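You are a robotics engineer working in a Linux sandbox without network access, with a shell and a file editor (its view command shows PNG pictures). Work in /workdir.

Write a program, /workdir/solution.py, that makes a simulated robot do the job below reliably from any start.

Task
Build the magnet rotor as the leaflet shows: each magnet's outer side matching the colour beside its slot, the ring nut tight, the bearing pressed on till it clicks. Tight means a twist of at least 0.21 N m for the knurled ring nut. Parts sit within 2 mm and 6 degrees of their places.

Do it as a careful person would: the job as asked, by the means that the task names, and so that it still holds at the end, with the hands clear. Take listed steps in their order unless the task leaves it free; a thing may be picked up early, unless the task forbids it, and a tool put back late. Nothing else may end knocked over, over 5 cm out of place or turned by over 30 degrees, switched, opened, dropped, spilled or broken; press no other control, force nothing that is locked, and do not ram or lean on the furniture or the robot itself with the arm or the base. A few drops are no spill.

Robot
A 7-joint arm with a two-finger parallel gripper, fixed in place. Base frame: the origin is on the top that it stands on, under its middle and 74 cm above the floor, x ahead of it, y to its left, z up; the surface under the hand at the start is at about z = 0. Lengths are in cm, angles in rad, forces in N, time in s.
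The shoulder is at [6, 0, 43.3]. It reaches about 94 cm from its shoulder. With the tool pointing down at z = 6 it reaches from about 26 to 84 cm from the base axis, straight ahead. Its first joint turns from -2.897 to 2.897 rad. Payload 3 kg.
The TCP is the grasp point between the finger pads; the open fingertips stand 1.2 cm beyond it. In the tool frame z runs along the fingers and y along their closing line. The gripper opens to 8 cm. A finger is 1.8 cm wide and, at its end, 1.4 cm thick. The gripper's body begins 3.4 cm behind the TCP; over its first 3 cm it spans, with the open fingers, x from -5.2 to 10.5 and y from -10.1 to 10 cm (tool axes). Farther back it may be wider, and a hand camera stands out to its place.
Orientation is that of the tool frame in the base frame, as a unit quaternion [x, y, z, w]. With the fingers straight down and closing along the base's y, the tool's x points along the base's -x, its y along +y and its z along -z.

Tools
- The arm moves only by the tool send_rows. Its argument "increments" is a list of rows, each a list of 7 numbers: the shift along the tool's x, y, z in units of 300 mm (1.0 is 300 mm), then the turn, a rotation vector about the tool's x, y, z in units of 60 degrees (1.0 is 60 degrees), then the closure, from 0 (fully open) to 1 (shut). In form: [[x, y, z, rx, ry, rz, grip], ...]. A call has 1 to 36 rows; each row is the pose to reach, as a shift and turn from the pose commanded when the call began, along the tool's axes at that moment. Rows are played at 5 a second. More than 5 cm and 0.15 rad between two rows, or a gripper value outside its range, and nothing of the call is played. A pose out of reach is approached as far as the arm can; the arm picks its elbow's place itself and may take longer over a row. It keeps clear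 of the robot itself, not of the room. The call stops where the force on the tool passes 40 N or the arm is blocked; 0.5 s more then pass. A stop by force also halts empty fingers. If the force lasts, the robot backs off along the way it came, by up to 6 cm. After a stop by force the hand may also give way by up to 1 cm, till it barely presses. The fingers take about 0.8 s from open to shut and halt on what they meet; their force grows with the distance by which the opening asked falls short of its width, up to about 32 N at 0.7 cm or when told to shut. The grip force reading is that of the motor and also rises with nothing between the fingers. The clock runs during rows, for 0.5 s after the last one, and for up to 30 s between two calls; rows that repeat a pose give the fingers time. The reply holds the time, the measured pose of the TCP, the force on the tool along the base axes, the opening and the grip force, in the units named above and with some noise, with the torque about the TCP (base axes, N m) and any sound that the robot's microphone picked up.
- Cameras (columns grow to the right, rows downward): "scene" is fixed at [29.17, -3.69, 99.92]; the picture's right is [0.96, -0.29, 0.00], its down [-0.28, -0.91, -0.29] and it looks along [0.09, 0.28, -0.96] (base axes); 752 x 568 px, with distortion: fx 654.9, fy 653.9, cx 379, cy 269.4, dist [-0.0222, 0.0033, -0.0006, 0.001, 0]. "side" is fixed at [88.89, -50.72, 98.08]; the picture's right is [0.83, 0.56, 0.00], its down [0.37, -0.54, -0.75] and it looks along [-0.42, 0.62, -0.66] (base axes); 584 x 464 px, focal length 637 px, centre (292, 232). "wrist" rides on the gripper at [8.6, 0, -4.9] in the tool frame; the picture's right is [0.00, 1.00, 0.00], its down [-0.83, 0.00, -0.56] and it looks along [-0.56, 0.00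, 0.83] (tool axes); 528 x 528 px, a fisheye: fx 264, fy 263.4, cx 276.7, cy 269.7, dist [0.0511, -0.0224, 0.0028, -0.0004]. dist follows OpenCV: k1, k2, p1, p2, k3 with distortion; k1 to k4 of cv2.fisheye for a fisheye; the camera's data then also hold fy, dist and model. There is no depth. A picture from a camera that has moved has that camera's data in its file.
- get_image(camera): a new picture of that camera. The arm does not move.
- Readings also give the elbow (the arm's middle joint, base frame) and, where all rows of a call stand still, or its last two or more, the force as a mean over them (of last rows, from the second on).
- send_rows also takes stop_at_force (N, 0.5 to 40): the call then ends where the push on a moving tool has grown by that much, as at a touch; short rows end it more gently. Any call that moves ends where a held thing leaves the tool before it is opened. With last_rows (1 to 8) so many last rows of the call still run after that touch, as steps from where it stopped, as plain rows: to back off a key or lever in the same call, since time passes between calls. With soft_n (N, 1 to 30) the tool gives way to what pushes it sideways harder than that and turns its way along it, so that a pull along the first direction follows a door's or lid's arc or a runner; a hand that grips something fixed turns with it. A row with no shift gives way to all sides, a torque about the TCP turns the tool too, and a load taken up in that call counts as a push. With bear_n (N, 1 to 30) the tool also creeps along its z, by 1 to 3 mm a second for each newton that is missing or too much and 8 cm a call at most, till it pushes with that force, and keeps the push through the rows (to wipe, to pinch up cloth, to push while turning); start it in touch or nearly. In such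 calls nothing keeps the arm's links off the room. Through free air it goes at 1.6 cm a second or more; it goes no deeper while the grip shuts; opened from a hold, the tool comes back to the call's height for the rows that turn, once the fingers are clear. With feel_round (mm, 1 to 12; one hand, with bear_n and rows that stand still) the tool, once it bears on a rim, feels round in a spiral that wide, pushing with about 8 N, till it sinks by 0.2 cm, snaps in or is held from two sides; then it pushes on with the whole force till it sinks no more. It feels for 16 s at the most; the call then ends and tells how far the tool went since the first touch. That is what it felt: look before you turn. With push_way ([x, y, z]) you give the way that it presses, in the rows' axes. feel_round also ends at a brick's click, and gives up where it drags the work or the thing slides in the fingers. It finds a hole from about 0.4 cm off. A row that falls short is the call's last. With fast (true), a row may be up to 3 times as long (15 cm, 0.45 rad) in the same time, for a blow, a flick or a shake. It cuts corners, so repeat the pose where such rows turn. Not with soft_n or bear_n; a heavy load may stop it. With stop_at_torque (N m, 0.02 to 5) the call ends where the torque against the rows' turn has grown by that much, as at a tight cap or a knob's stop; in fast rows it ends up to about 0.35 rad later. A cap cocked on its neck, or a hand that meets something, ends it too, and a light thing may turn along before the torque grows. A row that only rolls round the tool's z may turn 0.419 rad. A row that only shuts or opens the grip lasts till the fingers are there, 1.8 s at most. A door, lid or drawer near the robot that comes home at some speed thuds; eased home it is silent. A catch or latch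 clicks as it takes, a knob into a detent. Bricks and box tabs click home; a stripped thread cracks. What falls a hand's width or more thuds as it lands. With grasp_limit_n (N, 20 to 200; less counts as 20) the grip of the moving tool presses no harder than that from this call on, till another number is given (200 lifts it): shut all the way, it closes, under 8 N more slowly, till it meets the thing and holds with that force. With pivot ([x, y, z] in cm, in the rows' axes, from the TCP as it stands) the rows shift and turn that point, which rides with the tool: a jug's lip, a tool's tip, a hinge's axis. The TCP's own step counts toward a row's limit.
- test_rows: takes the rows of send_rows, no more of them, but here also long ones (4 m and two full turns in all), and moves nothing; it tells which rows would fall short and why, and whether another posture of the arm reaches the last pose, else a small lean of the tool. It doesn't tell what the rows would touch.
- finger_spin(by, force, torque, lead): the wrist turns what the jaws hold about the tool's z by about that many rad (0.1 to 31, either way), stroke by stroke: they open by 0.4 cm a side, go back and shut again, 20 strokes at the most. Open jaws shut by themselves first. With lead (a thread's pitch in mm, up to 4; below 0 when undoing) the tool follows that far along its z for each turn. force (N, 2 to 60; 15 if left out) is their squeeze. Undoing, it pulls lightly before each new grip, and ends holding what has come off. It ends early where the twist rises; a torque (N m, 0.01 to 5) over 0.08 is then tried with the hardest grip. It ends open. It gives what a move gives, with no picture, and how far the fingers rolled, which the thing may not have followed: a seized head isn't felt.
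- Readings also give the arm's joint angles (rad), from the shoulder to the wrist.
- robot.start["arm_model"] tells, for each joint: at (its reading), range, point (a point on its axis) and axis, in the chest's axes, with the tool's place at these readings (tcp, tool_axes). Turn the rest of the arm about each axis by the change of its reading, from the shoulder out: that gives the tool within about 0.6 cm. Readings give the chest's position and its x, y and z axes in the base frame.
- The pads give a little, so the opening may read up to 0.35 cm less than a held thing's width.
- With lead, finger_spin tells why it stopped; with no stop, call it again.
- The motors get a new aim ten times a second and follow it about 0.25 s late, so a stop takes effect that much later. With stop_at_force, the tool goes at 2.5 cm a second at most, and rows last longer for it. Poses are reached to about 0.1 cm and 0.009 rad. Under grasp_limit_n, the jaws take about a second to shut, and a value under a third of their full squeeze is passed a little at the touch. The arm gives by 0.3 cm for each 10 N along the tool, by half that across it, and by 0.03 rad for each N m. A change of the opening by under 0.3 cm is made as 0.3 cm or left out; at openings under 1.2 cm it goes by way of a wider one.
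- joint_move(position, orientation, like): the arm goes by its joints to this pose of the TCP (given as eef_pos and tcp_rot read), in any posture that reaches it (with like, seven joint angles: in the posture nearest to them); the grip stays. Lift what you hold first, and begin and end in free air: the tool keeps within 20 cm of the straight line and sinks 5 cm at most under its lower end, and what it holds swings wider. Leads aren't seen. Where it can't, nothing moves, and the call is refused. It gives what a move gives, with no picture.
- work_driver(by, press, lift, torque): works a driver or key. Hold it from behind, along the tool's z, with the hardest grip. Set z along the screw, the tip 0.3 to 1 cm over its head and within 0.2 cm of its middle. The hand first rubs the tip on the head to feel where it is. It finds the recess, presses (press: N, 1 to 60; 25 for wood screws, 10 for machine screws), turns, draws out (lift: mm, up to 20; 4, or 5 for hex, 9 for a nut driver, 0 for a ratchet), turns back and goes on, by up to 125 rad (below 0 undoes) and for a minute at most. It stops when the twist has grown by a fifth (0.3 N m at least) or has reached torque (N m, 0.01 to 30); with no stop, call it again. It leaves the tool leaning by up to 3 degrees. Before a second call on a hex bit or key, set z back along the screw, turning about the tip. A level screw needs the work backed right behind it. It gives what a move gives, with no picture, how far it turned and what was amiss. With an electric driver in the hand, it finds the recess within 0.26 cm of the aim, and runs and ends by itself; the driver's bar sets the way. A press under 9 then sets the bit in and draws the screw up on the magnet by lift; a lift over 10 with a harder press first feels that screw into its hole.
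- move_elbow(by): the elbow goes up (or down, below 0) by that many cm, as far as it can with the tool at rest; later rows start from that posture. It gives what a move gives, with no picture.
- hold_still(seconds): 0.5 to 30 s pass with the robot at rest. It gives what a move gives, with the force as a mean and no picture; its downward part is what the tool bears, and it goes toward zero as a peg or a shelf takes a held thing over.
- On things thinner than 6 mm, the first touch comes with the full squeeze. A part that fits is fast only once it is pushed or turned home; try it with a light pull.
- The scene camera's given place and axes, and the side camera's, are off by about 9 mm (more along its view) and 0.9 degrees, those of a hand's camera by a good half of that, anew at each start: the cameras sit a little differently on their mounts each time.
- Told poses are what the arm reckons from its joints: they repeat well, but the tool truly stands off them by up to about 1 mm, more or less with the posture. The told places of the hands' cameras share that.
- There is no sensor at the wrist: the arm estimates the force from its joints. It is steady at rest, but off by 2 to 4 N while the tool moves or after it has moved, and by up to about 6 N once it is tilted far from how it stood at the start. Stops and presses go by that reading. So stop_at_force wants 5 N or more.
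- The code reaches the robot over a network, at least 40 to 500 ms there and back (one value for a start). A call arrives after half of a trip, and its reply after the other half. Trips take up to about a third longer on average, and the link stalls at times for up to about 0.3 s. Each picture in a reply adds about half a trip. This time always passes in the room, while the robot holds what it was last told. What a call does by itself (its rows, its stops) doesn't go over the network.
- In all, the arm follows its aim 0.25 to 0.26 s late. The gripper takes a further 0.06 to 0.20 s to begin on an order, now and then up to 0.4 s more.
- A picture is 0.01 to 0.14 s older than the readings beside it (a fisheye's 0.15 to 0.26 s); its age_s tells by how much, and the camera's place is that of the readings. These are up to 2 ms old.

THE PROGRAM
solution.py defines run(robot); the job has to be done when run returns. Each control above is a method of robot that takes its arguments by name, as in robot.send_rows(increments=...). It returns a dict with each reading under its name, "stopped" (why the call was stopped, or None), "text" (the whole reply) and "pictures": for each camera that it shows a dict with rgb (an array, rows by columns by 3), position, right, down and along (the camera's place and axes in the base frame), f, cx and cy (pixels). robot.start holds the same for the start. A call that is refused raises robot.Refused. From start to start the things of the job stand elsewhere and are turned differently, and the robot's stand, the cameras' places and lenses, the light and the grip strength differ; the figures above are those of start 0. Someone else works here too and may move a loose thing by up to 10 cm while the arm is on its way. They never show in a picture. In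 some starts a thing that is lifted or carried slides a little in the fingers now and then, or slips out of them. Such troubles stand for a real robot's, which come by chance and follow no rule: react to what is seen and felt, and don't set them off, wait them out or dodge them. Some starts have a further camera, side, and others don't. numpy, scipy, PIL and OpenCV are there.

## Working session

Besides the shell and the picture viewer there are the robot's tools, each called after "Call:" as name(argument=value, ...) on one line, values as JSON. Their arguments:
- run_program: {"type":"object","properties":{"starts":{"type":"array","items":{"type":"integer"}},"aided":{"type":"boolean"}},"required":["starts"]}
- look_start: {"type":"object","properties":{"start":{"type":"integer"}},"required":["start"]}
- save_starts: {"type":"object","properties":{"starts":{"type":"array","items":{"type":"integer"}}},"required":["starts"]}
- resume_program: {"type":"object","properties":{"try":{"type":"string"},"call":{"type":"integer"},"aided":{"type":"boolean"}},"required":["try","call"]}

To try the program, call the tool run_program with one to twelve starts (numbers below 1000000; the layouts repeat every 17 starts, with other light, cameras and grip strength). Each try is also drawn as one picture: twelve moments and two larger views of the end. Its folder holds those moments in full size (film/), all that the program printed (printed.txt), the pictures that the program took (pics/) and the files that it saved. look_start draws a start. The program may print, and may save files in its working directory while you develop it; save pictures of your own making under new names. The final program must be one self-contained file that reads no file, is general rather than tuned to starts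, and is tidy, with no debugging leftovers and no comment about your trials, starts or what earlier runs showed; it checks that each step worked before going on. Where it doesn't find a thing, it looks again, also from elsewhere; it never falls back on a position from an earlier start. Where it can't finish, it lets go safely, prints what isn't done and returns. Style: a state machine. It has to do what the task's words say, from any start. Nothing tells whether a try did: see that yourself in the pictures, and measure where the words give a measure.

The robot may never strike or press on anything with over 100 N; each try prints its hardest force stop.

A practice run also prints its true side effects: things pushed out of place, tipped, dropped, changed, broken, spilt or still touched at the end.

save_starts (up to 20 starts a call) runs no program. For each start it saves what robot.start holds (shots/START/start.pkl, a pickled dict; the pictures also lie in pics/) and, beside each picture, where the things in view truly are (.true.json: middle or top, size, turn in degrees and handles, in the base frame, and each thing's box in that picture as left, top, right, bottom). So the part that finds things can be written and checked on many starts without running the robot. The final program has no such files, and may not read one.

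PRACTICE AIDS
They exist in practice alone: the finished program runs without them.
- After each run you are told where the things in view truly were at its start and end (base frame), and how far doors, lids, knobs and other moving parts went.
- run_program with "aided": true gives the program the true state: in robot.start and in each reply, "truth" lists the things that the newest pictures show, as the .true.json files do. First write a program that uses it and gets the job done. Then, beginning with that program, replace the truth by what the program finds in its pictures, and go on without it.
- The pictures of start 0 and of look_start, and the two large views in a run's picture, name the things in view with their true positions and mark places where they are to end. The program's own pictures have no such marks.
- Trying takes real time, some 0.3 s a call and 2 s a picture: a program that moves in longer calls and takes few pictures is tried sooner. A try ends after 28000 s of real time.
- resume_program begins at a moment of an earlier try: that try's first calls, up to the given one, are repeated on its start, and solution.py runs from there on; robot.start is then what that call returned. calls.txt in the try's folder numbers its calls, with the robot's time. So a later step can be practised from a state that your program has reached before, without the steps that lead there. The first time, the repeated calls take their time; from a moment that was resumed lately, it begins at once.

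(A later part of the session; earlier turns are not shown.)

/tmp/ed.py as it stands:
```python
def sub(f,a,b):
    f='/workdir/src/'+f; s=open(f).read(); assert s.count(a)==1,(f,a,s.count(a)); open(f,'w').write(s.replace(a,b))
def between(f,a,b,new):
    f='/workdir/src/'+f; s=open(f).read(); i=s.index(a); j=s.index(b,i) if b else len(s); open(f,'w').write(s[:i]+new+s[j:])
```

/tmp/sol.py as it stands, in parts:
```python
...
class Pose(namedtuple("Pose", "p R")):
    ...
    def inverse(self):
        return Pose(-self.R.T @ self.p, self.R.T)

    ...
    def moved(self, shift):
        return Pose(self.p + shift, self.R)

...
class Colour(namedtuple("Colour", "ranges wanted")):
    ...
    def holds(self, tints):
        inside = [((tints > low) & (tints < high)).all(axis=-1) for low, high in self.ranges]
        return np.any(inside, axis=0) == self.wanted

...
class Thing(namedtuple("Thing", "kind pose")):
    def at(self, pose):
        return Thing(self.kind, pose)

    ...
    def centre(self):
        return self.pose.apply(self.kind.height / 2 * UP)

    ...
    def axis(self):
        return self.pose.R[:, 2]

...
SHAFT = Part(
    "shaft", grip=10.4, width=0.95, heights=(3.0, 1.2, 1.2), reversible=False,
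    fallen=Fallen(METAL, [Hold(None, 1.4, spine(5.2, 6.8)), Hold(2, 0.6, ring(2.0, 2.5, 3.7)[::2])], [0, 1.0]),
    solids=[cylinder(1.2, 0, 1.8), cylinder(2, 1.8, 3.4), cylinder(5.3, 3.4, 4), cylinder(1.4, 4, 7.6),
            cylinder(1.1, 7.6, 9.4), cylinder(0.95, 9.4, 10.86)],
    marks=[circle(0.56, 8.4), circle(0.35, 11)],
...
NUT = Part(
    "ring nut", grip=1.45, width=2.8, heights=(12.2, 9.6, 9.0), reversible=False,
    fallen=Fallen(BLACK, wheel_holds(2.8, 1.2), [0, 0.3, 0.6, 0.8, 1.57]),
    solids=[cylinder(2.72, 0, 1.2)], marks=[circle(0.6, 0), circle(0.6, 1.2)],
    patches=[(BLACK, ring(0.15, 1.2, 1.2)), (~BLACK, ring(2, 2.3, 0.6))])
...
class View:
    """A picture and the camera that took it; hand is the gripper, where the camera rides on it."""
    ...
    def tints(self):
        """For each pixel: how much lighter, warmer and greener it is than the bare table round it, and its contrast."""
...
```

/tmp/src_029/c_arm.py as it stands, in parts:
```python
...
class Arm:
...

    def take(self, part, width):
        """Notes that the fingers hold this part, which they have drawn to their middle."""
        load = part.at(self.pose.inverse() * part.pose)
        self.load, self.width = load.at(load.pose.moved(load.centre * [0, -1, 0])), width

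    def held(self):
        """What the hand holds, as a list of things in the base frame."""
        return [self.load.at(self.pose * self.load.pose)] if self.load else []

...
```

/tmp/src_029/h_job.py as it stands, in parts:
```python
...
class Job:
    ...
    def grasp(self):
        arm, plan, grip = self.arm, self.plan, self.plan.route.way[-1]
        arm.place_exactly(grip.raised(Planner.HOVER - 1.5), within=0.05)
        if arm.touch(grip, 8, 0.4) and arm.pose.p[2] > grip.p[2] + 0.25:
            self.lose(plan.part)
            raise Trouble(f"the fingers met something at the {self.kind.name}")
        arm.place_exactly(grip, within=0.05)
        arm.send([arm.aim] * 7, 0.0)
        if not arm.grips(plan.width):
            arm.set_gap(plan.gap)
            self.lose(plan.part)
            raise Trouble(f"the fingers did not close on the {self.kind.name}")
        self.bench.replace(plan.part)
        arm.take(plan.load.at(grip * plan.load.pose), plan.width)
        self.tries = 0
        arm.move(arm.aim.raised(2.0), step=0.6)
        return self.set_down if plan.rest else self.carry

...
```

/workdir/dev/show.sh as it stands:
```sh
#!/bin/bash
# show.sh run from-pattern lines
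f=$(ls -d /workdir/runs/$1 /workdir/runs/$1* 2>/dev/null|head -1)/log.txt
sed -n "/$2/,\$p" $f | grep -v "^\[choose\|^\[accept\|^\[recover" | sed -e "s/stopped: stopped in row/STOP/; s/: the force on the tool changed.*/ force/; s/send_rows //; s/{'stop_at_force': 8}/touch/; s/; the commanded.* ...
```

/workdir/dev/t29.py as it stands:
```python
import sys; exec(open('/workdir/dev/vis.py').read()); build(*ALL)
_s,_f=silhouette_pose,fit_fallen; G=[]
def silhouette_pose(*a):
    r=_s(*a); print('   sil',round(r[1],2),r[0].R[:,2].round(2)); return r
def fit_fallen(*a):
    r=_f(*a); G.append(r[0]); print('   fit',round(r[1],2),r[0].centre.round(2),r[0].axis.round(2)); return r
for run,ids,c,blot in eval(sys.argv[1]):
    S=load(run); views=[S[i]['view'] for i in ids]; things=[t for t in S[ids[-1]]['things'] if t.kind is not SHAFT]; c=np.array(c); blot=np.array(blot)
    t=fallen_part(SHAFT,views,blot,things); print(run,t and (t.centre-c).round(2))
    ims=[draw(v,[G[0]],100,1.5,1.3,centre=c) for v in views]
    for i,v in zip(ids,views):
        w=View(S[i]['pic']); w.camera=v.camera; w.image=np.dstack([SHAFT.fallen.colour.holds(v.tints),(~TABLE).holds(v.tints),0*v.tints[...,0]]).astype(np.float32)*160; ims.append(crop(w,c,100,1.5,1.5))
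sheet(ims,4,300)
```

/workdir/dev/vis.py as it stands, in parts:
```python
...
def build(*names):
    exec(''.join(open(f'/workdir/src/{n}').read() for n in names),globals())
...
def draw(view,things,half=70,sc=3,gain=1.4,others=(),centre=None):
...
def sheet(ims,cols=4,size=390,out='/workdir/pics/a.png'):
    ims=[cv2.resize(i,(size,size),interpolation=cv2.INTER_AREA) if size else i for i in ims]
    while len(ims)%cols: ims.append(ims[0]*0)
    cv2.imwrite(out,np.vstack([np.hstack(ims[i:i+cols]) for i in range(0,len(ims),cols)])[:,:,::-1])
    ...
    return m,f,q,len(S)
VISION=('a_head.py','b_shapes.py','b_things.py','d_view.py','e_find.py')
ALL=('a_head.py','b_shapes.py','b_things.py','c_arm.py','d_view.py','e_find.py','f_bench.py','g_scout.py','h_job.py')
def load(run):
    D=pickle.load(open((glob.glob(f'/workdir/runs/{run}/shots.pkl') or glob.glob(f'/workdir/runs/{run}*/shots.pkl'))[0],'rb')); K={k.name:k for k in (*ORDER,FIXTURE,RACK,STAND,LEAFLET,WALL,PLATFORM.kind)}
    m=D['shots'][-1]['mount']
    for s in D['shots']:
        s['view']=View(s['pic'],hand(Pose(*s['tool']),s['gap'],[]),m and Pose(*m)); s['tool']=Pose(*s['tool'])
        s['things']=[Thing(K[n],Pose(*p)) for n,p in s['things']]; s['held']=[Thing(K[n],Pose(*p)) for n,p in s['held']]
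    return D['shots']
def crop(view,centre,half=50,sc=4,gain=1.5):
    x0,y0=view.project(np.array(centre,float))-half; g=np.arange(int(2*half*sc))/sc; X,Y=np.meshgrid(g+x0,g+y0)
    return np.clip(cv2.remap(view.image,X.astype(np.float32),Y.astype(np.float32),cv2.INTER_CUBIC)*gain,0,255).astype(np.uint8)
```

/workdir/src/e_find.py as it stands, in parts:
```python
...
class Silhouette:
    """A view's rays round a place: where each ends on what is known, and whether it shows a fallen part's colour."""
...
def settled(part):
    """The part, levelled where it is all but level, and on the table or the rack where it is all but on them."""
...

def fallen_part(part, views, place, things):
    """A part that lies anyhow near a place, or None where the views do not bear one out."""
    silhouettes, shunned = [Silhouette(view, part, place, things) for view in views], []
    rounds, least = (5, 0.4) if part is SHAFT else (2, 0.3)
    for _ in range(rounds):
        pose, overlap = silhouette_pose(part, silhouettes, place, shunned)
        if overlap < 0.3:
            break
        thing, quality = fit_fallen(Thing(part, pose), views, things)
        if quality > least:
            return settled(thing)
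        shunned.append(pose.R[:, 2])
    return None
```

View /workdir/pics/a.png

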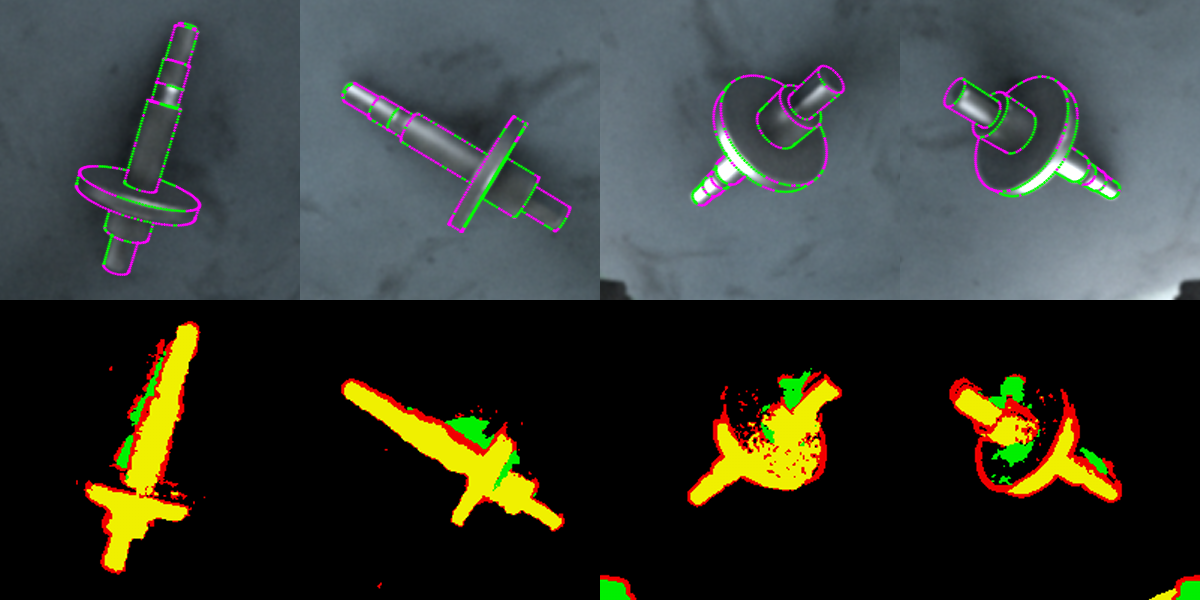

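```bash
cd /workdir; python - <<'E'
exec(open('/tmp/ed.py').read())
between('e_find.py', 'def fallen_part(', None, '''def fallen_part(part, views, place, things):
    """A part that lies anyhow near a place, or None where the views do not bear one out."""
    silhouettes, shunned = [Silhouette(view, part, place, things) for view in views], []
    best, best_quality = None, 0.3
    while len(shunned) < (5 if part is SHAFT else 2) and best_quality < 0.42:
        pose, overlap = silhouette_pose(part, silhouettes, place, shunned)
        if overlap < 0.32:
            break
        thing, quality = fit_fallen(Thing(part, pose), views, things)
        if quality > best_quality:
            best, best_quality = settled(thing), quality
        shunned.append(pose.R[:, 2])
    return best
''')
between('c_arm.py', '    def take(self', '    def held(self', '''    def take(self, load, grip, width):
        """Notes that the fingers hold a part, as planned for a grip; they have drawn it to their middle."""
        pose = self.pose.inverse() * grip * load.pose
        self.load, self.width = load.at(pose.moved((load.centre - load.at(pose).centre) * [0, 1, 0])), width

''')
sub('h_job.py', "arm.take(plan.load.at(grip * plan.load.pose), plan.width)", "arm.take(plan.load, grip, plan.width)")
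E
grep -n "\.take(" src/*.py dev/*.py | cut -c1-120; python dev/t29.py "[('031_start40',[25,26,27,28],[63.3,6.6,2.1],[62.66,8.92,2.8])]" | tail -1; dev/mk.sh dev dev/drop.py
```

```text
src/h_job.py:107:        arm.take(plan.load, grip, plan.width)
dev/e8.py:13:        a.take(robot.finger_spin(by=25,force=15,torque=0.3,lead=1.0)); short(a,'spin'); truth(a,'nut','core
dev/e8.py:15:    a.take(robot.finger_spin(by=3,force=15,torque=0.3,lead=1.0)); short(a,'spin'); truth(a,'nut','core','pl
031_start40 [-0.05  0.12  0.  ]
2102 solution.py
```

Call:
run_program(starts=[60,61,62,63,64,65,66,70], aided=true)

```text
start 60: the program ran to its end; ended at 1406 s after 805 calls; force stops 0; side effects: none; picture: runs/032_start60/film.png
truly, at the start (base frame, cm): rotor shaft middle [21.3, 33.9, 5.5], turned -126.0 degrees; balancing plate middle [9.7, 48.3, 0.4], turned 36.0 degrees; slotted rotor core middle [37.0, 21.9, 1.5], turned 106.0 degrees; rotor magnet middle [55.0, 31.0, 1.9], turned 0.0 degrees; rotor magnet middle [58.2, 31.0, 1.9], turned -180.0 degrees; rotor magnet middle [61.4, 31.0, 1.9], turned -180.0 degrees; rotor magnet middle [64.6, 31.0, 1.9], turned 0.0 degrees; rotor magnet middle [67.8, 31.0, 1.9], turned -180.0 degrees; rotor magnet middle [71.0, 31.0, 1.9], turned 0.0 degrees; knurled ring nut middle [46.8, 33.0, 0.6], turned -59.0 degrees; rotor bearing middle [56.8, 40.5, 0.4], turned 101.0 degrees; leaflet middle [36.2, 66.6, 13.3], turned 1.0 degrees
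truly, at the end (base frame, cm): rotor shaft middle [40.0, 34.0, 6.7], turned 179.0 degrees; balancing plate middle [40.0, 34.0, 8.6], turned -23.0 degrees; slotted rotor core middle [40.0, 34.0, 6.7], turned 118.0 degrees; rotor magnet middle [37.9, 34.1, 6.7], turned -2.0 degrees; rotor magnet middle [40.9, 32.1, 6.7], turned 118.0 degrees; rotor magnet middle [41.1, 35.8, 6.7], turned -122.0 degrees; rotor magnet middle [39.0, 35.8, 6.7], turned 119.0 degrees; rotor magnet middle [38.9, 32.2, 6.7], turned -121.0 degrees; rotor magnet middle [42.1, 33.9, 6.7], turned -2.0 degrees; knurled ring nut middle [40.0, 34.0, 9.6], turned -58.0 degrees; rotor bearing middle [40.0, 34.0, 11.0], turned 97.0 degrees; leaflet middle [36.2, 66.6, 13.3], turned 1.0 degrees
drops [1, 5, 6, 10]
carry: test drop
carry: test drop
carry: test drop
  (7) carry: the arm was stopped: the held thing left the tool; the commanded pose is now the measured one
carry: test drop
The rotor is built.
time 1405.9

start 61: the program ran to its end; ended at 1560 s after 917 calls; force stops 0; side effects: none; picture: runs/032_start61/film.png
truly, at the start (base frame, cm): rotor shaft middle [48.2, -19.6, 5.5], turned -115.0 degrees; balancing plate middle [37.0, 13.4, 0.4], turned 131.0 degrees; slotted rotor core middle [27.8, 6.1, 1.5], turned 20.0 degrees; rotor magnet middle [60.8, -17.0, 1.9], turned -45.0 degrees; rotor magnet middle [63.1, -19.2, 1.9], turned 135.0 degrees; rotor magnet middle [65.3, -21.5, 1.9], turned 135.0 degrees; rotor magnet middle [67.6, -23.8, 1.9], turned -45.0 degrees; rotor magnet middle [69.9, -26.0, 1.9], turned 135.0 degrees; rotor magnet middle [72.1, -28.3, 1.9], turned -45.0 degrees; knurled ring nut middle [65.2, -4.0, 0.6], turned 112.0 degrees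; rotor bearing middle [74.0, -4.1, 0.4], turned -90.0 degrees; leaflet middle [78.5, 13.1, 13.3], turned -51.0 degrees
truly, at the end (base frame, cm): rotor shaft middle [52.3, -4.3, 6.7], turned -46.0 degrees; balancing plate middle [52.3, -4.3, 8.6], turned 85.0 degrees; slotted rotor core middle [52.3, -4.3, 6.7], turned 12.0 degrees; rotor magnet middle [53.8, -5.8, 6.7], turned 132.0 degrees; rotor magnet middle [53.0, -2.3, 6.7], turned -107.0 degrees; rotor magnet middle [50.9, -2.7, 6.7], turned 132.0 degrees; rotor magnet middle [50.3, -4.7, 6.7], turned 13.0 degrees; rotor magnet middle [51.7, -6.2, 6.7], turned -108.0 degrees; rotor magnet middle [54.4, -3.8, 6.7], turned 13.0 degrees; knurled ring nut middle [52.3, -4.3, 9.6], turned 124.0 degrees; rotor bearing middle [52.3, -4.3, 11.0], turned -135.0 degrees; leaflet middle [78.5, 13.1, 13.3], turned -51.0 degrees
drops [1, 4, 5, 10]
carry: test drop
carry: test drop
carry: test drop
  (9) carry: the arm was stopped: stopped in row 3: the held thing left the tool; the commanded pose is now the measured one
carry: test drop
The rotor is built.
time 1559.9

start 62: the program ran to its end; ended at 1323 s after 773 calls; force stops 0; side effects: none; picture: runs/032_start62/film.png
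truly, at the start (base frame, cm): rotor shaft middle [38.5, 36.3, 5.5], turned -135.0 degrees; balancing plate middle [47.6, 20.2, 0.4], turned 75.0 degrees; slotted rotor core middle [32.6, 23.1, 1.5], turned 165.0 degrees; rotor magnet middle [52.3, 39.6, 1.9], turned 45.0 degrees; rotor magnet middle [54.6, 41.9, 1.9], turned -135.0 degrees; rotor magnet middle [56.9, 44.1, 1.9], turned -135.0 degrees; rotor magnet middle [59.1, 46.4, 1.9], turned 45.0 degrees; rotor magnet middle [61.4, 48.6, 1.9], turned -135.0 degrees; rotor magnet middle [63.6, 50.9, 1.9], turned 45.0 degrees; knurled ring nut middle [42.1, 41.1, 0.6], turned -39.0 degrees; rotor bearing middle [55.4, 57.3, 0.4], turned -125.0 degrees; leaflet middle [18.3, 49.7, 13.3], turned 32.0 degrees
truly, at the end (base frame, cm): rotor shaft middle [39.6, 31.1, 6.7], turned -133.0 degrees; balancing plate middle [39.6, 31.1, 8.6], turned 122.0 degrees; slotted rotor core middle [39.6, 31.1, 6.7], turned 169.0 degrees; rotor magnet middle [41.1, 32.7, 6.7], turned 48.0 degrees; rotor magnet middle [41.7, 30.7, 6.7], turned 168.0 degrees; rotor magnet middle [37.6, 31.5, 6.7], turned 169.0 degrees; rotor magnet middle [38.2, 29.5, 6.7], turned 49.0 degrees; rotor magnet middle [40.3, 29.1, 6.7], turned -72.0 degrees; rotor magnet middle [39.0, 33.1, 6.7], turned -71.0 degrees; knurled ring nut middle [39.6, 31.1, 9.6], turned -24.0 degrees; rotor bearing middle [39.6, 31.1, 11.0], turned -143.0 degrees; leaflet middle [18.3, 49.7, 13.3], turned 32.0 degrees
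drops [1, 2, 4, 10]
carry: test drop
carry: test drop
carry: test drop
carry: test drop
  (10) carry: the arm was stopped: stopped in row 5: the held thing left the tool; the commanded pose is now the measured one
The rotor is built.
time 1323.4

start 63: the program ran to its end; ended at 1379 s after 807 calls; force stops 0; side effects: none; picture: runs/032_start63/film.png
truly, at the start (base frame, cm): rotor shaft middle [19.1, -41.8, 5.5], turned -52.0 degrees; balancing plate middle [20.2, -29.5, 0.4], turned -166.0 degrees; slotted rotor core middle [24.3, -20.0, 1.5], turned 63.0 degrees; rotor magnet middle [31.0, -55.0, 1.9], turned -90.0 degrees; rotor magnet middle [31.0, -58.2, 1.9], turned 90.0 degrees; rotor magnet middle [31.0, -61.4, 1.9], turned 90.0 degrees; rotor magnet middle [31.0, -64.6, 1.9], turned -90.0 degrees; rotor magnet middle [31.0, -67.8, 1.9], turned 90.0 degrees; rotor magnet middle [31.0, -71.0, 1.9], turned -90.0 degrees; knurled ring nut middle [32.3, -46.6, 0.6], turned -16.0 degrees; rotor bearing middle [39.5, -55.2, 0.4], turned 47.0 degrees; leaflet middle [60.6, -33.9, 13.3], turned -82.0 degrees
truly, at the end (base frame, cm): rotor shaft middle [34.0, -40.0, 6.7], turned -93.0 degrees; balancing plate middle [34.0, -40.0, 8.6], turned -168.0 degrees; slotted rotor core middle [34.0, -40.0, 6.7], turned 29.0 degrees; rotor magnet middle [35.9, -39.0, 6.7], turned 29.0 degrees; rotor magnet middle [35.8, -41.1, 6.7], turned 148.0 degrees; rotor magnet middle [32.2, -41.0, 6.7], turned 29.0 degrees; rotor magnet middle [33.9, -42.1, 6.7], turned -92.0 degrees; rotor magnet middle [32.2, -38.9, 6.7], turned 149.0 degrees; rotor magnet middle [34.0, -37.9, 6.7], turned -91.0 degrees; knurled ring nut middle [34.0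, -40.0, 9.6], turned -21.0 degrees; rotor bearing middle [34.0, -40.0, 11.0], turned 47.0 degrees; leaflet middle [60.6, -33.9, 13.3], turned -82.0 degrees
drops [0, 3, 6, 8]
carry: test drop
carry: test drop
carry: test drop
carry: test drop
The rotor is built.
time 1379.0

start 64: the program ran to its end; ended at 1846 s after 1105 calls; force stops 0; side effects: none; picture: runs/032_start64/film.png
truly, at the start (base frame, cm): rotor shaft middle [30.7, 35.0, 5.5], turned 57.0 degrees; balancing plate middle [22.9, 25.9, 0.4], turned 70.0 degrees; slotted rotor core middle [35.1, 23.8, 1.5], turned 32.0 degrees; rotor magnet middle [55.0, 31.0, 1.9], turned 0.0 degrees; rotor magnet middle [58.2, 31.0, 1.9], turned -180.0 degrees; rotor magnet middle [61.4, 31.0, 1.9], turned -180.0 degrees; rotor magnet middle [64.6, 31.0, 1.9], turned 0.0 degrees; rotor magnet middle [67.8, 31.0, 1.9], turned -180.0 degrees; rotor magnet middle [71.0, 31.0, 1.9], turned 0.0 degrees; knurled ring nut middle [44.7, 24.7, 0.6], turned 147.0 degrees; rotor bearing middle [68.6, 42.9, 0.4], turned -72.0 degrees
truly, at the end (base frame, cm): rotor shaft middle [40.0, 34.0, 6.7], turned 177.0 degrees; balancing plate middle [40.0, 34.0, 8.6], turned 36.0 degrees; slotted rotor core middle [40.0, 34.0, 6.7], turned -3.0 degrees; rotor magnet middle [41.0, 32.2, 6.7], turned 118.0 degrees; rotor magnet middle [37.9, 34.1, 6.7], turned -3.0 degrees; rotor magnet middle [38.8, 32.3, 6.7], turned -122.0 degrees; rotor magnet middle [39.1, 35.9, 6.7], turned 117.0 degrees; rotor magnet middle [41.1, 35.8, 6.7], turned -123.0 degrees; rotor magnet middle [42.1, 34.0, 6.7], turned -3.0 degrees; knurled ring nut middle [40.0, 34.0, 9.6], turned 115.0 degrees; rotor bearing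 middle [40.0, 34.0, 11.0], turned -72.0 degrees; leaflet middle [32.0, 61.4, 13.3], turned 11.0 degrees
drops [1, 6, 7, 8]
carry: the arm was stopped: stopped in row 3: the held thing left the tool; the commanded pose is now the measured one
  (5) carry: the arm was stopped: stopped in row 2: the held thing left the tool; the commanded pose is now the measured one
  (5) carry: the arm was stopped: the held thing left the tool; the commanded pose is now the measured one
  (6) set_down: the arm was stopped: stopped in row 3: the held thing left the tool; the commanded pose is now the measured one
  (6) set_down: the arm was stopped: stopped in row 2: the held thing left the tool; the commanded pose is now the measured one
carry: test drop
carry: test drop
carry: test drop
  (8) grasp: the arm was stopped: stopped in row 4: the held thing left the tool; the commanded pose is now the measured one
The rotor is built.
time 1846.2

start 65: the program ran to its end; ended at 1795 s after 965 calls; force stops 0; side effects: none; picture: runs/032_start65/film.png
truly, at the start (base frame, cm): rotor shaft middle [34.0, 39.0, 5.5], turned 118.0 degrees; balancing plate middle [18.1, 23.6, 0.4], turned -55.0 degrees; slotted rotor core middle [48.7, 41.2, 1.5], turned 89.0 degrees; rotor magnet middle [55.0, 31.0, 1.9], turned 0.0 degrees; rotor magnet middle [58.2, 31.0, 1.9], turned -180.0 degrees; rotor magnet middle [61.4, 31.0, 1.9], turned -180.0 degrees; rotor magnet middle [64.6, 31.0, 1.9], turned 0.0 degrees; rotor magnet middle [67.8, 31.0, 1.9], turned -180.0 degrees; rotor magnet middle [71.0, 31.0, 1.9], turned 0.0 degrees; knurled ring nut middle [58.3, 43.2, 0.6], turned 172.0 degrees; rotor bearing middle [72.5, 37.5, 0.4], turned 34.0 degrees; leaflet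 middle [47.6, 62.2, 13.3], turned -16.0 degrees
truly, at the end (base frame, cm): rotor shaft middle [40.0, 34.0, 6.7], turned 179.0 degrees; balancing plate middle [40.0, 34.0, 8.6], turned -84.0 degrees; slotted rotor core middle [40.0, 34.0, 6.7], turned -60.0 degrees; rotor magnet middle [42.1, 34.0, 6.7], turned -179.0 degrees; rotor magnet middle [41.0, 32.2, 6.7], turned -60.0 degrees; rotor magnet middle [37.9, 33.9, 6.7], turned -180.0 degrees; rotor magnet middle [39.0, 32.1, 6.7], turned 60.0 degrees; rotor magnet middle [39.0, 35.8, 6.7], turned -60.0 degrees; rotor magnet middle [41.0, 35.8, 6.7], turned 60.0 degrees; knurled ring nut middle [40.0, 34.0, 9.6], turned 141.0 degrees; rotor bearing middle [40.0, 34.0, 11.0], turned 34.0 degrees; leaflet middle [47.7, 62.8, 13.3], turned -15.0 degrees
drops [1, 4, 5, 9]
carry: test drop
  (1) grasp: the fingers did not close on the core
carry: test drop
carry: test drop
  (6) grasp: the fingers met something at the magnet
  (7) grasp: the fingers met something at the magnet
carry: test drop
The rotor is built.
time 1794.8

start 66: the program ran to its end; ended at 3007 s after 1471 calls; force stops 0; side effects: pole nut on the floor; picture: runs/032_start66/film.png
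truly, at the start (base frame, cm): rotor shaft middle [35.3, 37.8, 6.1], turned -41.0 degrees; balancing plate middle [14.9, 24.6, 0.4], turned -114.0 degrees; slotted rotor core middle [46.8, 29.1, 1.5], turned -82.0 degrees; rotor magnet middle [52.3, 46.7, 1.9], turned 45.0 degrees; rotor magnet middle [54.6, 48.9, 1.9], turned -135.0 degrees; rotor magnet middle [56.9, 51.2, 1.9], turned -135.0 degrees; rotor magnet middle [59.1, 53.5, 1.9], turned 45.0 degrees; rotor magnet middle [61.4, 55.7, 1.9], turned -135.0 degrees; rotor magnet middle [63.6, 58.0, 1.9], turned 45.0 degrees; knurled ring nut middle [34.7, 47.7, 0.6], turned 81.0 degrees; rotor bearing middle [51.3, 54.0, 0.4], turned 179.0 degrees; leaflet middle [27.3, 66.5, 13.3], turned 30.0 degrees
truly, at the end (base frame, cm): rotor shaft middle [39.6, 38.2, 6.7], turned 47.0 degrees; balancing plate middle [39.6, 38.2, 8.6], turned -125.0 degrees; slotted rotor core middle [39.6, 38.2, 6.7], turned -72.0 degrees; rotor magnet middle [38.9, 40.2, 6.7], turned -72.0 degrees; rotor magnet middle [41.6, 37.8, 6.7], turned 168.0 degrees; rotor magnet middle [38.2, 36.6, 6.7], turned 48.0 degrees; rotor magnet middle [41.0, 39.7, 6.7], turned 48.0 degrees; rotor magnet middle [37.5, 38.6, 6.7], turned 168.0 degrees; rotor magnet middle [40.2, 36.2, 6.7], turned -72.0 degrees; knurled ring nut middle [898.8, 906.0, -72.6], turned 49.0 degrees; rotor bearing middle [51.3, 54.0, 0.4], turned 179.0 degrees; leaflet middle [27.3, 66.5, 13.3], turned 30.0 degrees
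drops [1, 3, 4, 9]
carry: test drop
  (1) approach: the core is not where it was
carry: test drop
carry: test drop
  (4) carry: the arm was stopped: the held thing left the tool; the commanded pose is now the measured one
  (5) set_down: the arm was stopped: stopped in row 4: the held thing left the tool; the commanded pose is now the measured one
  (7) approach: the magnet is not where it was
  (7) approach: the magnet is not where it was
carry: test drop
  (9) grasp: the fingers did not close on the ring nut
  (9) mount: the ring nut does not go on
  (9) mount: the ring nut does not go on
  (9) mount: the ring nut does not go on
  (9) set_down: the arm was stopped: the held thing left the tool; the commanded pose is now the measured one
  (9) search: the ring nut is not to be found
  (9) search: the ring nut is not to be found
  (9) search: the ring nut is not to be found
Not done: ring nut, bearing
time 3005.8

start 70: the program ran to its end; ended at 1708 s after 824 calls; force stops 0; side effects: none; picture: runs/032_start70/film.png
truly, at the start (base frame, cm): rotor shaft middle [22.2, 31.3, 5.5], turned -141.0 degrees; balancing plate middle [9.6, 37.1, 0.4], turned 99.0 degrees; slotted rotor core middle [55.8, 20.9, 1.5], turned 26.0 degrees; rotor magnet middle [55.0, 31.0, 1.9], turned 0.0 degrees; rotor magnet middle [58.2, 31.0, 1.9], turned -180.0 degrees; rotor magnet middle [61.4, 31.0, 1.9], turned -180.0 degrees; rotor magnet middle [64.6, 31.0, 1.9], turned 0.0 degrees; rotor magnet middle [67.8, 31.0, 1.9], turned -180.0 degrees; rotor magnet middle [71.0, 31.0, 1.9], turned 0.0 degrees; knurled ring nut middle [56.9, 41.2, 0.6], turned -167.0 degrees; rotor bearing middle [63.2, 42.8, 0.4], turned -151.0 degrees; leaflet middle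 [49.5, 59.8, 13.3], turned 3.0 degrees
truly, at the end (base frame, cm): rotor shaft middle [40.0, 34.0, 6.7], turned 179.0 degrees; balancing plate middle [40.0, 34.0, 8.6], turned 41.0 degrees; slotted rotor core middle [40.0, 34.0, 6.7], turned 63.0 degrees; rotor magnet middle [38.9, 35.7, 6.7], turned -57.0 degrees; rotor magnet middle [39.0, 32.1, 6.7], turned 63.0 degrees; rotor magnet middle [37.9, 33.9, 6.7], turned -177.0 degrees; rotor magnet middle [40.9, 35.8, 6.7], turned 63.0 degrees; rotor magnet middle [42.1, 34.1, 6.7], turned -177.0 degrees; rotor magnet middle [41.1, 32.2, 6.7], turned -57.0 degrees; knurled ring nut middle [40.0, 34.0, 9.6], turned 20.0 degrees; rotor bearing middle [40.0, 34.0, 11.0], turned 179.0 degrees; leaflet middle [49.5, 59.8, 13.3], turned 3.0 degrees
drops [1, 2, 3, 9]
carry: test drop
carry: test drop
carry: test drop
carry: test drop
  (9) try_thread: the ring nut's thread does not take
The rotor is built.
time 1707.7
```

```bash
cd /workdir; dev/show.sh 032_start66 'carry. ring nut 9' 400 | sed 's/#[0-9]* joint_move REFUSED.*//' | grep -v '^ *$' | grep -v "silhouette\|base sh" | sed 's/sightings.*//' | grep -v '^[s0-9 ]*$' | cut -c1-150 | sed -n '2,48p'; echo; grep -n "left the tool" -B1 -A3 runs/032_start64/log.txt | cut -c1-150 | sed -n '8,26p'
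```

```text
s211 INHAND ring nut true [-0.12 0.03 0.08] tilt 90 model [-0.19 -0. 0.82] gap 2.86
 refit ring nut n1 q 0.31 like 0.88 moved [ 0. -0. -0.24] turned 0.00 at [39.57 38.21 15.32] err [-0.03 -0.08 -0.98] dyaw -0 tilt 90/0 
 refit ring nut n1 q 0.31 like 0.87 moved [ 0.06 0.04 -0.19] turned 0.08 at [39.65 38.28 15.38] err [ 0.02 -0.05 -0.93] dyaw -0 tilt 90/4 
s212 INHAND ring nut true [-0.07 -0. -0. ] tilt 90 model [-0.23 -0. 1.06] gap 2.86
 refit ring nut n1 q 0.28 like 0.86 moved [ 0.06 -0.05 0. ] turned 0.00 at [39.62 38.2 13.43] err [ 0.02 -0.1 -1.07] dyaw -0 tilt 90/0 
 refit ring nut n1 q 0.29 like 0.87 moved [ 0.09 -0.02 0.02] turned 0.04 at [39.67 38.25 13.45] err [ 0.05 -0.07 -1.05] dyaw 0 tilt 90/2 
[mount] ring nut 9 t1751 call 983 p [39.55 38.25 15.11] yaw -134 lean -0.20 gap 2.86
 #989 t1759 touch p [39.55, 38.27, 13.64] F [-3.8, -1.1, 0.4] gap 2.86 STOP 6 force
 #990 t1761 touch p [39.58, 38.28, 13.63] F [-2.1, -0.6, -1.1] gap 2.86 STOP 3 force
 #991 t1778 {'bear_n': 10, 'feel_round': 3} p [39.7, 38.59, 13.59] F [-3.4, -1.8, 6.7] gap 2.84
 #999 t1788 touch p [39.66, 38.41, 13.58] F [-1.8, -0.3, -0.6] gap 2.86 STOP 6 force
 #1000 t1790 touch p [39.66, 38.39, 13.58] F [-1.2, 0.7, -1.1] gap 2.84 STOP 3 force
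 #1001 t1807 {'bear_n': 10, 'feel_round': 3} p [39.85, 38.64, 13.53] F [-4.7, -0.8, 8.9] gap 2.84
 #1009 t1817 touch p [39.44, 38.2, 13.55] F [-3.4, -0.5, 2.0] gap 2.84 STOP 6 force
 #1010 t1818 touch p [39.49, 38.22, 13.53] F [-2.7, 0.5, 2.9] gap 2.84 STOP 3 force
 #1011 t1836 {'bear_n': 10, 'feel_round': 3} p [39.66, 38.46, 13.52] F [-5.1, 0.6, 6.9] gap 2.84
 #1016 t1842 touch p [39.63, 38.18, 13.5] F [-2.9, -0.2, 0.4] gap 2.84 STOP 7 force
 #1017 t1844 touch p [39.65, 38.19, 13.5] F [-2.3, 2.0, 0.0] gap 2.86 STOP 3 force
 #1018 t1861 {'bear_n': 10, 'feel_round': 3} p [39.55, 38.41, 13.51] F [-1.3, -2.8, 11.6] gap 2.84
 #1026 t1871 touch p [39.44, 38.44, 13.47] F [-1.4, 0.4, 1.6] gap 2.86 STOP 7 force
 #1027 t1872 touch p [39.45, 38.45, 13.47] F [-2.0, 0.6, 0.5] gap 2.86 STOP 3 force
 #1028 t1890 {'bear_n': 10, 'feel_round': 3} p [39.71, 38.31, 13.5] F [-4.4, 0.4, 6.4] gap 2.86
 #1036 t1900 touch p [39.82, 38.54, 13.47] F [-3.3, -0.3, -0.1] gap 2.86 STOP 7 force
 #1037 t1901 touch p [39.76, 38.44, 13.46] F [-1.6, 0.2, 0.7] gap 2.86 STOP 3 force
 #1038 t1918 {'bear_n': 10, 'feel_round': 3} p [39.87, 38.77, 13.5] F [-4.7, -1.5, 9.7] gap 2.86
 #1046 t1928 touch p [39.33, 38.04, 13.46] F [-1.6, 0.5, 0.2] gap 2.86 STOP 7 force
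 #1047 t1930 touch p [39.34, 38.05, 13.46] F [-1.7, 1.0, 1.5] gap 2.86 STOP 3 force
 #1048 t1947 {'bear_n': 10, 'feel_round': 3} p [39.13, 38.05, 13.48] F [-2.9, -2.0, 8.1] gap 2.86
 TROUBLE the ring nut does not go on
[carry] ring nut 9 t1950 call 1051 p [39.09 38.04 16.97] yaw -136 lean -0.19 gap 2.86
s213 INHAND ring nut true [ 0.01 -0.04 -0.07] tilt 90 model [-0.23 -0.08 1.06] gap 2.86
 refit ring nut n1 q 0.33 like 0.83 moved [ 0.1 -0.1 0.16] turned 0.00 at [39.64 38.18 15.51] err [ 0.14 -0.12 -0.99] dyaw 0 tilt 90/0 
 refit ring nut n1 q 0.33 like 0.82 moved [ 0.09 -0.1 0.16] turned 0.00 at [39.63 38.17 15.51] err [ 0.13 -0.13 -0.99] dyaw -0 tilt 90/0 
s214 INHAND ring nut true [-0.01 -0.02 -0.11] tilt 90 model [-0.2 -0.22 0.9 ] gap 2.86
 refit ring nut n1 q 0.36 like 0.82 moved [-0. 0. 0.05] turned 0.00 at [39.63 38.15 13.92] err [ 0.13 -0.15 -0.98] dyaw 0 tilt 90/0 
 refit ring nut n1 q 0.31 like 0.83 moved [-0.08 -0.05 -0.04] turned 0.10 at [39.51 38.06 13.84] err [ 0.05 -0.2 -1.06] dyaw 0 tilt 90/5 
[mount] ring nut 9 t1954 call 1055 p [39.46 38.29 15.39] yaw -135 lean -0.20 gap 2.86
 #1058 t1959 touch p [39.47, 38.37, 13.44] F [-2.1, -1.4, -0.7] gap 2.86 STOP 6 force
 #1059 t1960 touch p [39.5, 38.42, 13.44] F [-2.4, -1.9, 0.3] gap 2.86 STOP 3 force
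 #1060 t1978 {'bear_n': 10, 'feel_round': 3} p [39.3, 38.57, 13.46] F [-1.2, 2.7, 7.5] gap 2.86
 #1065 t1984 touch p [39.58, 38.46, 13.47] F [-1.4, -1.3, 1.3] gap 2.86 STOP 6 force
 #1066 t1986 touch p [39.56, 38.42, 13.46] F [-2.0, -0.8, 0.8] gap 2.86 STOP 3 force
 #1067 t2003 {'bear_n': 10, 'feel_round': 3} p [39.85, 38.39, 13.48] F [-4.0, 1.2, 8.2] gap 2.86
 #1075 t2013 touch p [39.35, 38.28, 13.45] F [-3.0, 1.3, 2.3] gap 2.86 STOP 6 force
 #1076 t2014 touch p [39.36, 38.25, 13.44] F [-2.4, -0.4, 0.8] gap 2.86 STOP 3 force
 #1077 t2032 {'bear_n': 10, 'feel_round': 3} p [39.54, 38.5, 13.45] F [-6.8, -0.9, 8.4] gap 2.86
 #1085 t2042 touch p [39.68, 38.3, 13.45] F [-2.8, 0.4, -0.5] gap 2.86 STOP 6 force

199-[carry] magnet 5 t355 cpu71 call 225 p [64.59 31.04  5.61] yaw 180 lean -0.00 gap 1.51
200:    #227 t357 send_rows {} p [64.57, 31.05, 19.99] F [0.0, -0.6, -0.1] gap 0.0 stopped: stopped in row 2: the held thing left the tool; the comman
201:  MOVE FAILED the arm was stopped: stopped in row 2: the held thing left the tool; the commanded pose is now the measured one goal [64.6  31.06 20
202:  TROUBLE the arm was stopped: stopped in row 2: the held thing left the tool; the commanded pose is now the measured one
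203-[recover] magnet 5 t357 cpu71 call 227 p [64.57 31.05 19.99] yaw 180 lean -0.00 gap 0.0
204-[choose] magnet 5 t359 cpu71 call 228 p [64.57 31.05 19.99] yaw 180 lean -0.00 gap 2.41
205-[search] magnet 5 t359 cpu71 call 228 p [64.57 31.05 19.99] yaw 180 lean -0.00 gap 2.41
--
225-[carry] magnet 5 t413 cpu75 call 265 p [54.96 31.04  5.59] yaw -180 lean 0.00 gap 1.51
226:    #268 t416 joint_move {} p [46.19, 33.67, 20.1] F [1.0, 0.9, 1.0] gap 0.0 stopped: the held thing left the tool; the commanded pose is now the 
227:  TROUBLE the arm was stopped: the held thing left the tool; the commanded pose is now the measured one
228-[recover] magnet 5 t416 cpu75 call 268 p [46.19 33.67 20.1 ] yaw -180 lean 0.01 gap 0.0
229-[choose] magnet 5 t418 cpu75 call 269 p [46.44 33.57 20.11] yaw 180 lean 0.01 gap 2.41
230-[search] magnet 5 t418 cpu75 call 269 p [46.44 33.57 20.11] yaw 180 lean 0.01 gap 2.41
--
280-[set_down] magnet 6 t537 cpu87 call 350 p [64.47 20.16  3.57] yaw 26 lean 0.44 gap 1.48
281:    #351 t539 send_rows {} p [64.45, 20.13, 11.27] F [-0.6, -0.9, 0.2] gap 0.0 stopped: stopped in row 3: the held thing left the tool; the comman
282:  MOVE FAILED the arm was stopped: stopped in row 3: the held thing left the tool; the commanded pose is now the measured one goal [64.52 20.14 17
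283:  TROUBLE the arm was stopped: stopped in row 3: the held thing left the tool; the commanded pose is now the measured one
```

```bash
cd /workdir; awk '/TEST DROP/{n++} n>=4' runs/032_start66/log.txt | grep -v "^\[choose\|^\[recover\|REFUSED\|  shot" | sed 's/  */ /g; s/ cpu[0-9]*//' | cut -c1-165 | head -44; awk '/TEST DROP/{n++} n>=4' runs/032_start66/log.txt | grep "  shot" | head -30 | tr -d '\n' | sed 's/ call [0-9]*//g; s/  shot//g'
```

```text
 TEST DROP from [33.95 44.96 7.27]
[search] ring nut 9 t1600 call 895 p [33.94 45.03 17.01] yaw -105 lean -0.30 gap 3.49
 sightings ring nut n3 [0.29, 0.24, 0.21] at [33.55 43.29 0.14] err [ 0.15 0.19 -0.66] dyaw -0 tilt 90/0
 stray n3 half 20 [32.9 43.35 0.4 ] [50.1 48.15 1.6 ] [51.1 52.55 0.4 ] [21.1 35.55 1.6 ] true ([33.4, 43.1, 1.4], 90)
 sightings ring nut n4 [0.25, 0.06] at [33.45 43.1 -0.02] err [ 0.05 -0. -0.82] dyaw -0 tilt 90/0
 stray n4 half 3 [33.1 43.15 1.6 ] true ([33.4, 43.1, 1.4], 90)
 silhouette 0.64
 silhouette 0.64
 fallen centre [33.39 43.28 0.83] up [ 0.13 -0.12 0.98] low 0.00 at [33.29 43.32 0.24] err [-0.01 0.18 -0.57] dyaw 0 tilt 90/10
 rescue cost 0.82 w 2.8 gap 4.2 lean -0.63 at [33.39 43.28 1.8 ] tilt 0.00 1s
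[approach] ring nut 9 t1642 call 922 p [32.88 43.37 12. ] yaw 118 lean 0.00 gap 7.99
 refit ring nut n1 q 0.42 like 0.54 moved [-0.02 -0.05 0. ] turned 0.02 at [33.26 43.27 0.24] err [-0.04 0.14 -0.57] dyaw 0 tilt 90/10 
 refit ring nut n2 q 0.38 like 0.42 moved [-0. -0. 0.] turned 0.02 at [33.26 43.27 0.24] err [-0.04 0.14 -0.57] dyaw -0 tilt 90/10 
[grasp] ring nut 9 t1659 call 929 p [33.38 43.28 5.72] yaw -21 lean -0.59 gap 4.19
 #931 t1664 send_rows {'stop_at_force': 8} p [33.34, 43.22, 1.8] F [-2.9, 0.5, 1.5] gap 4.19
 TROUBLE the fingers did not close on the ring nut
[search] ring nut 9 t1671 call 935 p [33.35 43.19 16.99] yaw -19 lean -0.59 gap 4.19
 sightings ring nut n3 [0.26, 0.25, 0.19] at [39.5 41.66 -0.58] err [ 6. -1.54 -1.38] dyaw 0 tilt 90/0
 stray n3 half 20 [33.16 43.24 1.6 ] [49.56 47.44 1.6 ] [53.36 51.24 1.6 ] true ([33.5, 43.2, 1.4], 90)
 sightings ring nut n4 [0.24, 0.09] at [33.52 43.29 0.12] err [ 0.02 0.09 -0.68] dyaw 0 tilt 90/0
 stray n4 half 3 [33.16 43.24 1.6 ] true ([33.5, 43.2, 1.4], 90)
 silhouette 0.64
 silhouette 0.65
 fallen centre [33.51 43.21 0.6 ] up [-0. -0. 1.] low 0.00 at [33.51 43.21 0. ] err [ 0.01 0.01 -0.8 ] dyaw 0 tilt 90/0
[approach] ring nut 9 t1714 call 962 p [33.18 43.23 11.99] yaw 118 lean -0.00 gap 7.99
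 refit ring nut n1 q 0.50 like 0.87 moved [-0.03 -0.01 0. ] turned 0.00 at [33.48 43.2 0. ] err [-0.02 -0. -0.8 ] dyaw 0 tilt 90/0 
 refit ring nut n2 q 0.36 like 0.90 moved [-0.03 -0.04 0. ] turned 0.00 at [33.44 43.16 0. ] err [-0.06 -0.04 -0.8 ] dyaw 0 tilt 90/0 
[grasp] ring nut 9 t1731 call 969 p [33.53 43.16 5.48] yaw -85 lean -0.20 gap 4.19
 #971 t1735 send_rows {'stop_at_force': 8} p [33.48, 43.12, 1.54] F [-1.9, 0.5, 0.9] gap 4.19
[carry] ring nut 9 t1745 call 978 p [33.44 43.16 3.46] yaw -85 lean -0.20 gap 2.86
 INHAND ring nut true [-0.12 0.03 0.08] tilt 90 model [-0.19 -0. 0.82] gap 2.86
 refit ring nut n1 q 0.31 like 0.88 moved [ 0. -0. -0.24] turned 0.00 at [39.57 38.21 15.32] err [-0.03 -0.08 -0.98] dyaw -0 tilt 90/0 
 refit ring nut n1 q 0.31 like 0.87 moved [ 0.06 0.04 -0.19] turned 0.08 at [39.65 38.28 15.38] err [ 0.02 -0.05 -0.93] dyaw -0 tilt 90/4 
 INHAND ring nut true [-0.07 -0. -0. ] tilt 90 model [-0.23 -0. 1.06] gap 2.86
 refit ring nut n1 q 0.28 like 0.86 moved [ 0.06 -0.05 0. ] turned 0.00 at [39.62 38.2 13.43] err [ 0.02 -0.1 -1.07] dyaw -0 tilt 90/0 
 refit ring nut n1 q 0.29 like 0.87 moved [ 0.09 -0.02 0.02] turned 0.04 at [39.67 38.25 13.45] err [ 0.05 -0.07 -1.05] dyaw 0 tilt 90/2 
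 base shaft n1 top [39.58 38.22 12.06] moved [0. 0. 0.] at [39.63 38.1 1.2 ] err [ 0. -0.04 -0.07] dyaw -0 tilt 0/1 KEPT
[mount] ring nut 9 t1751 call 983 p [39.55 38.25 15.11] yaw -134 lean -0.20 gap 2.86
 #989 t1759 send_rows {'stop_at_force': 8} p [39.55, 38.27, 13.64] F [-3.8, -1.1, 0.4] gap 2.86 stopped: stopped in row 6: the force on the tool changed by as much a
 #990 t1761 send_rows {'stop_at_force': 8} p [39.58, 38.28, 13.63] F [-2.1, -0.6, -1.1] gap 2.86 stopped: stopped in row 3: the force on the tool changed by as much 
 #991 t1778 send_rows {'bear_n': 10, 'feel_round': 3} p [39.7, 38.59, 13.59] F [-3.4, -1.8, 6.7] gap 2.84
 #999 t1788 send_rows {'stop_at_force': 8} p [39.66, 38.41, 13.58] F [-1.8, -0.3, -0.6] gap 2.86 stopped: stopped in row 6: the force on the tool changed by as much 
 #1000 t1790 send_rows {'stop_at_force': 8} p [39.66, 38.39, 13.58] F [-1.2, 0.7, -1.1] gap 2.84 stopped: stopped in row 3: the force on the tool changed by as much 
 #1001 t1807 send_rows {'bear_n': 10, 'feel_round': 3} p [39.85, 38.64, 13.53] F [-4.7, -0.8, 8.9] gap 2.84
 193 194 195 196 197 198 199 200 201 202 203 204 205 206 207 208 209 210 211 212 213 214 215 216 217 218 219 220 221 222
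```

```bash
cd /workdir; cat > dev/t30.py <<'E'
import sys; exec(open('/workdir/dev/vis.py').read()); build(*ALL)
_s,_f=silhouette_pose,fit_fallen; G=[]
def silhouette_pose(*a):
    r=_s(*a); print('   sil',round(r[1],2),Thing(NUT,r[0]).centre.round(2),r[0].R[:,2].round(2)); G.append(Thing(NUT,r[0])); return r
def fit_fallen(*a):
    r=_f(*a); print('   fit',round(r[1],2),r[0].centre.round(2),r[0].axis.round(2)); G.append(r[0]); return r
S=load('032_start66'); ids=[196,197,198,199]; c=np.array([33.4,43.1,1.4]); blot=np.array([33.1,43.15,1.6])
views=[S[i]['view'] for i in ids]; things=[t for t in S[ids[-1]]['things'] if t.kind is not NUT]
t=fallen_part(NUT,views,blot,things)
ims=[draw(v,[G[0]],45,3,2.5,centre=c) for v in views]+[draw(v,[t],45,3,2.5,centre=c) for v in views]
for i,v in zip(ids,views):
    w=View(S[i]['pic']); w.camera=v.camera; w.image=np.dstack([NUT.fallen.colour.holds(v.tints),0*v.tints[...,0],0*v.tints[...,0]]).astype(np.float32)*160; ims.append(crop(w,c,45,3,1.5))
sheet(ims,4,250)
E
python dev/t30.py
```

```text
   sil 0.64 [33.49 43.04  1.  ] [ 0.13  0.22 -0.97]
   fit 0.33 [33.5  43.22  0.88] [ 0.14  0.27 -0.95]
   sil 0.64 [33.49 43.03  1.03] [-0.11 -0.19  0.98]
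   fit 0.33 [33.5  43.21  0.86] [-0.13 -0.26  0.96]
```

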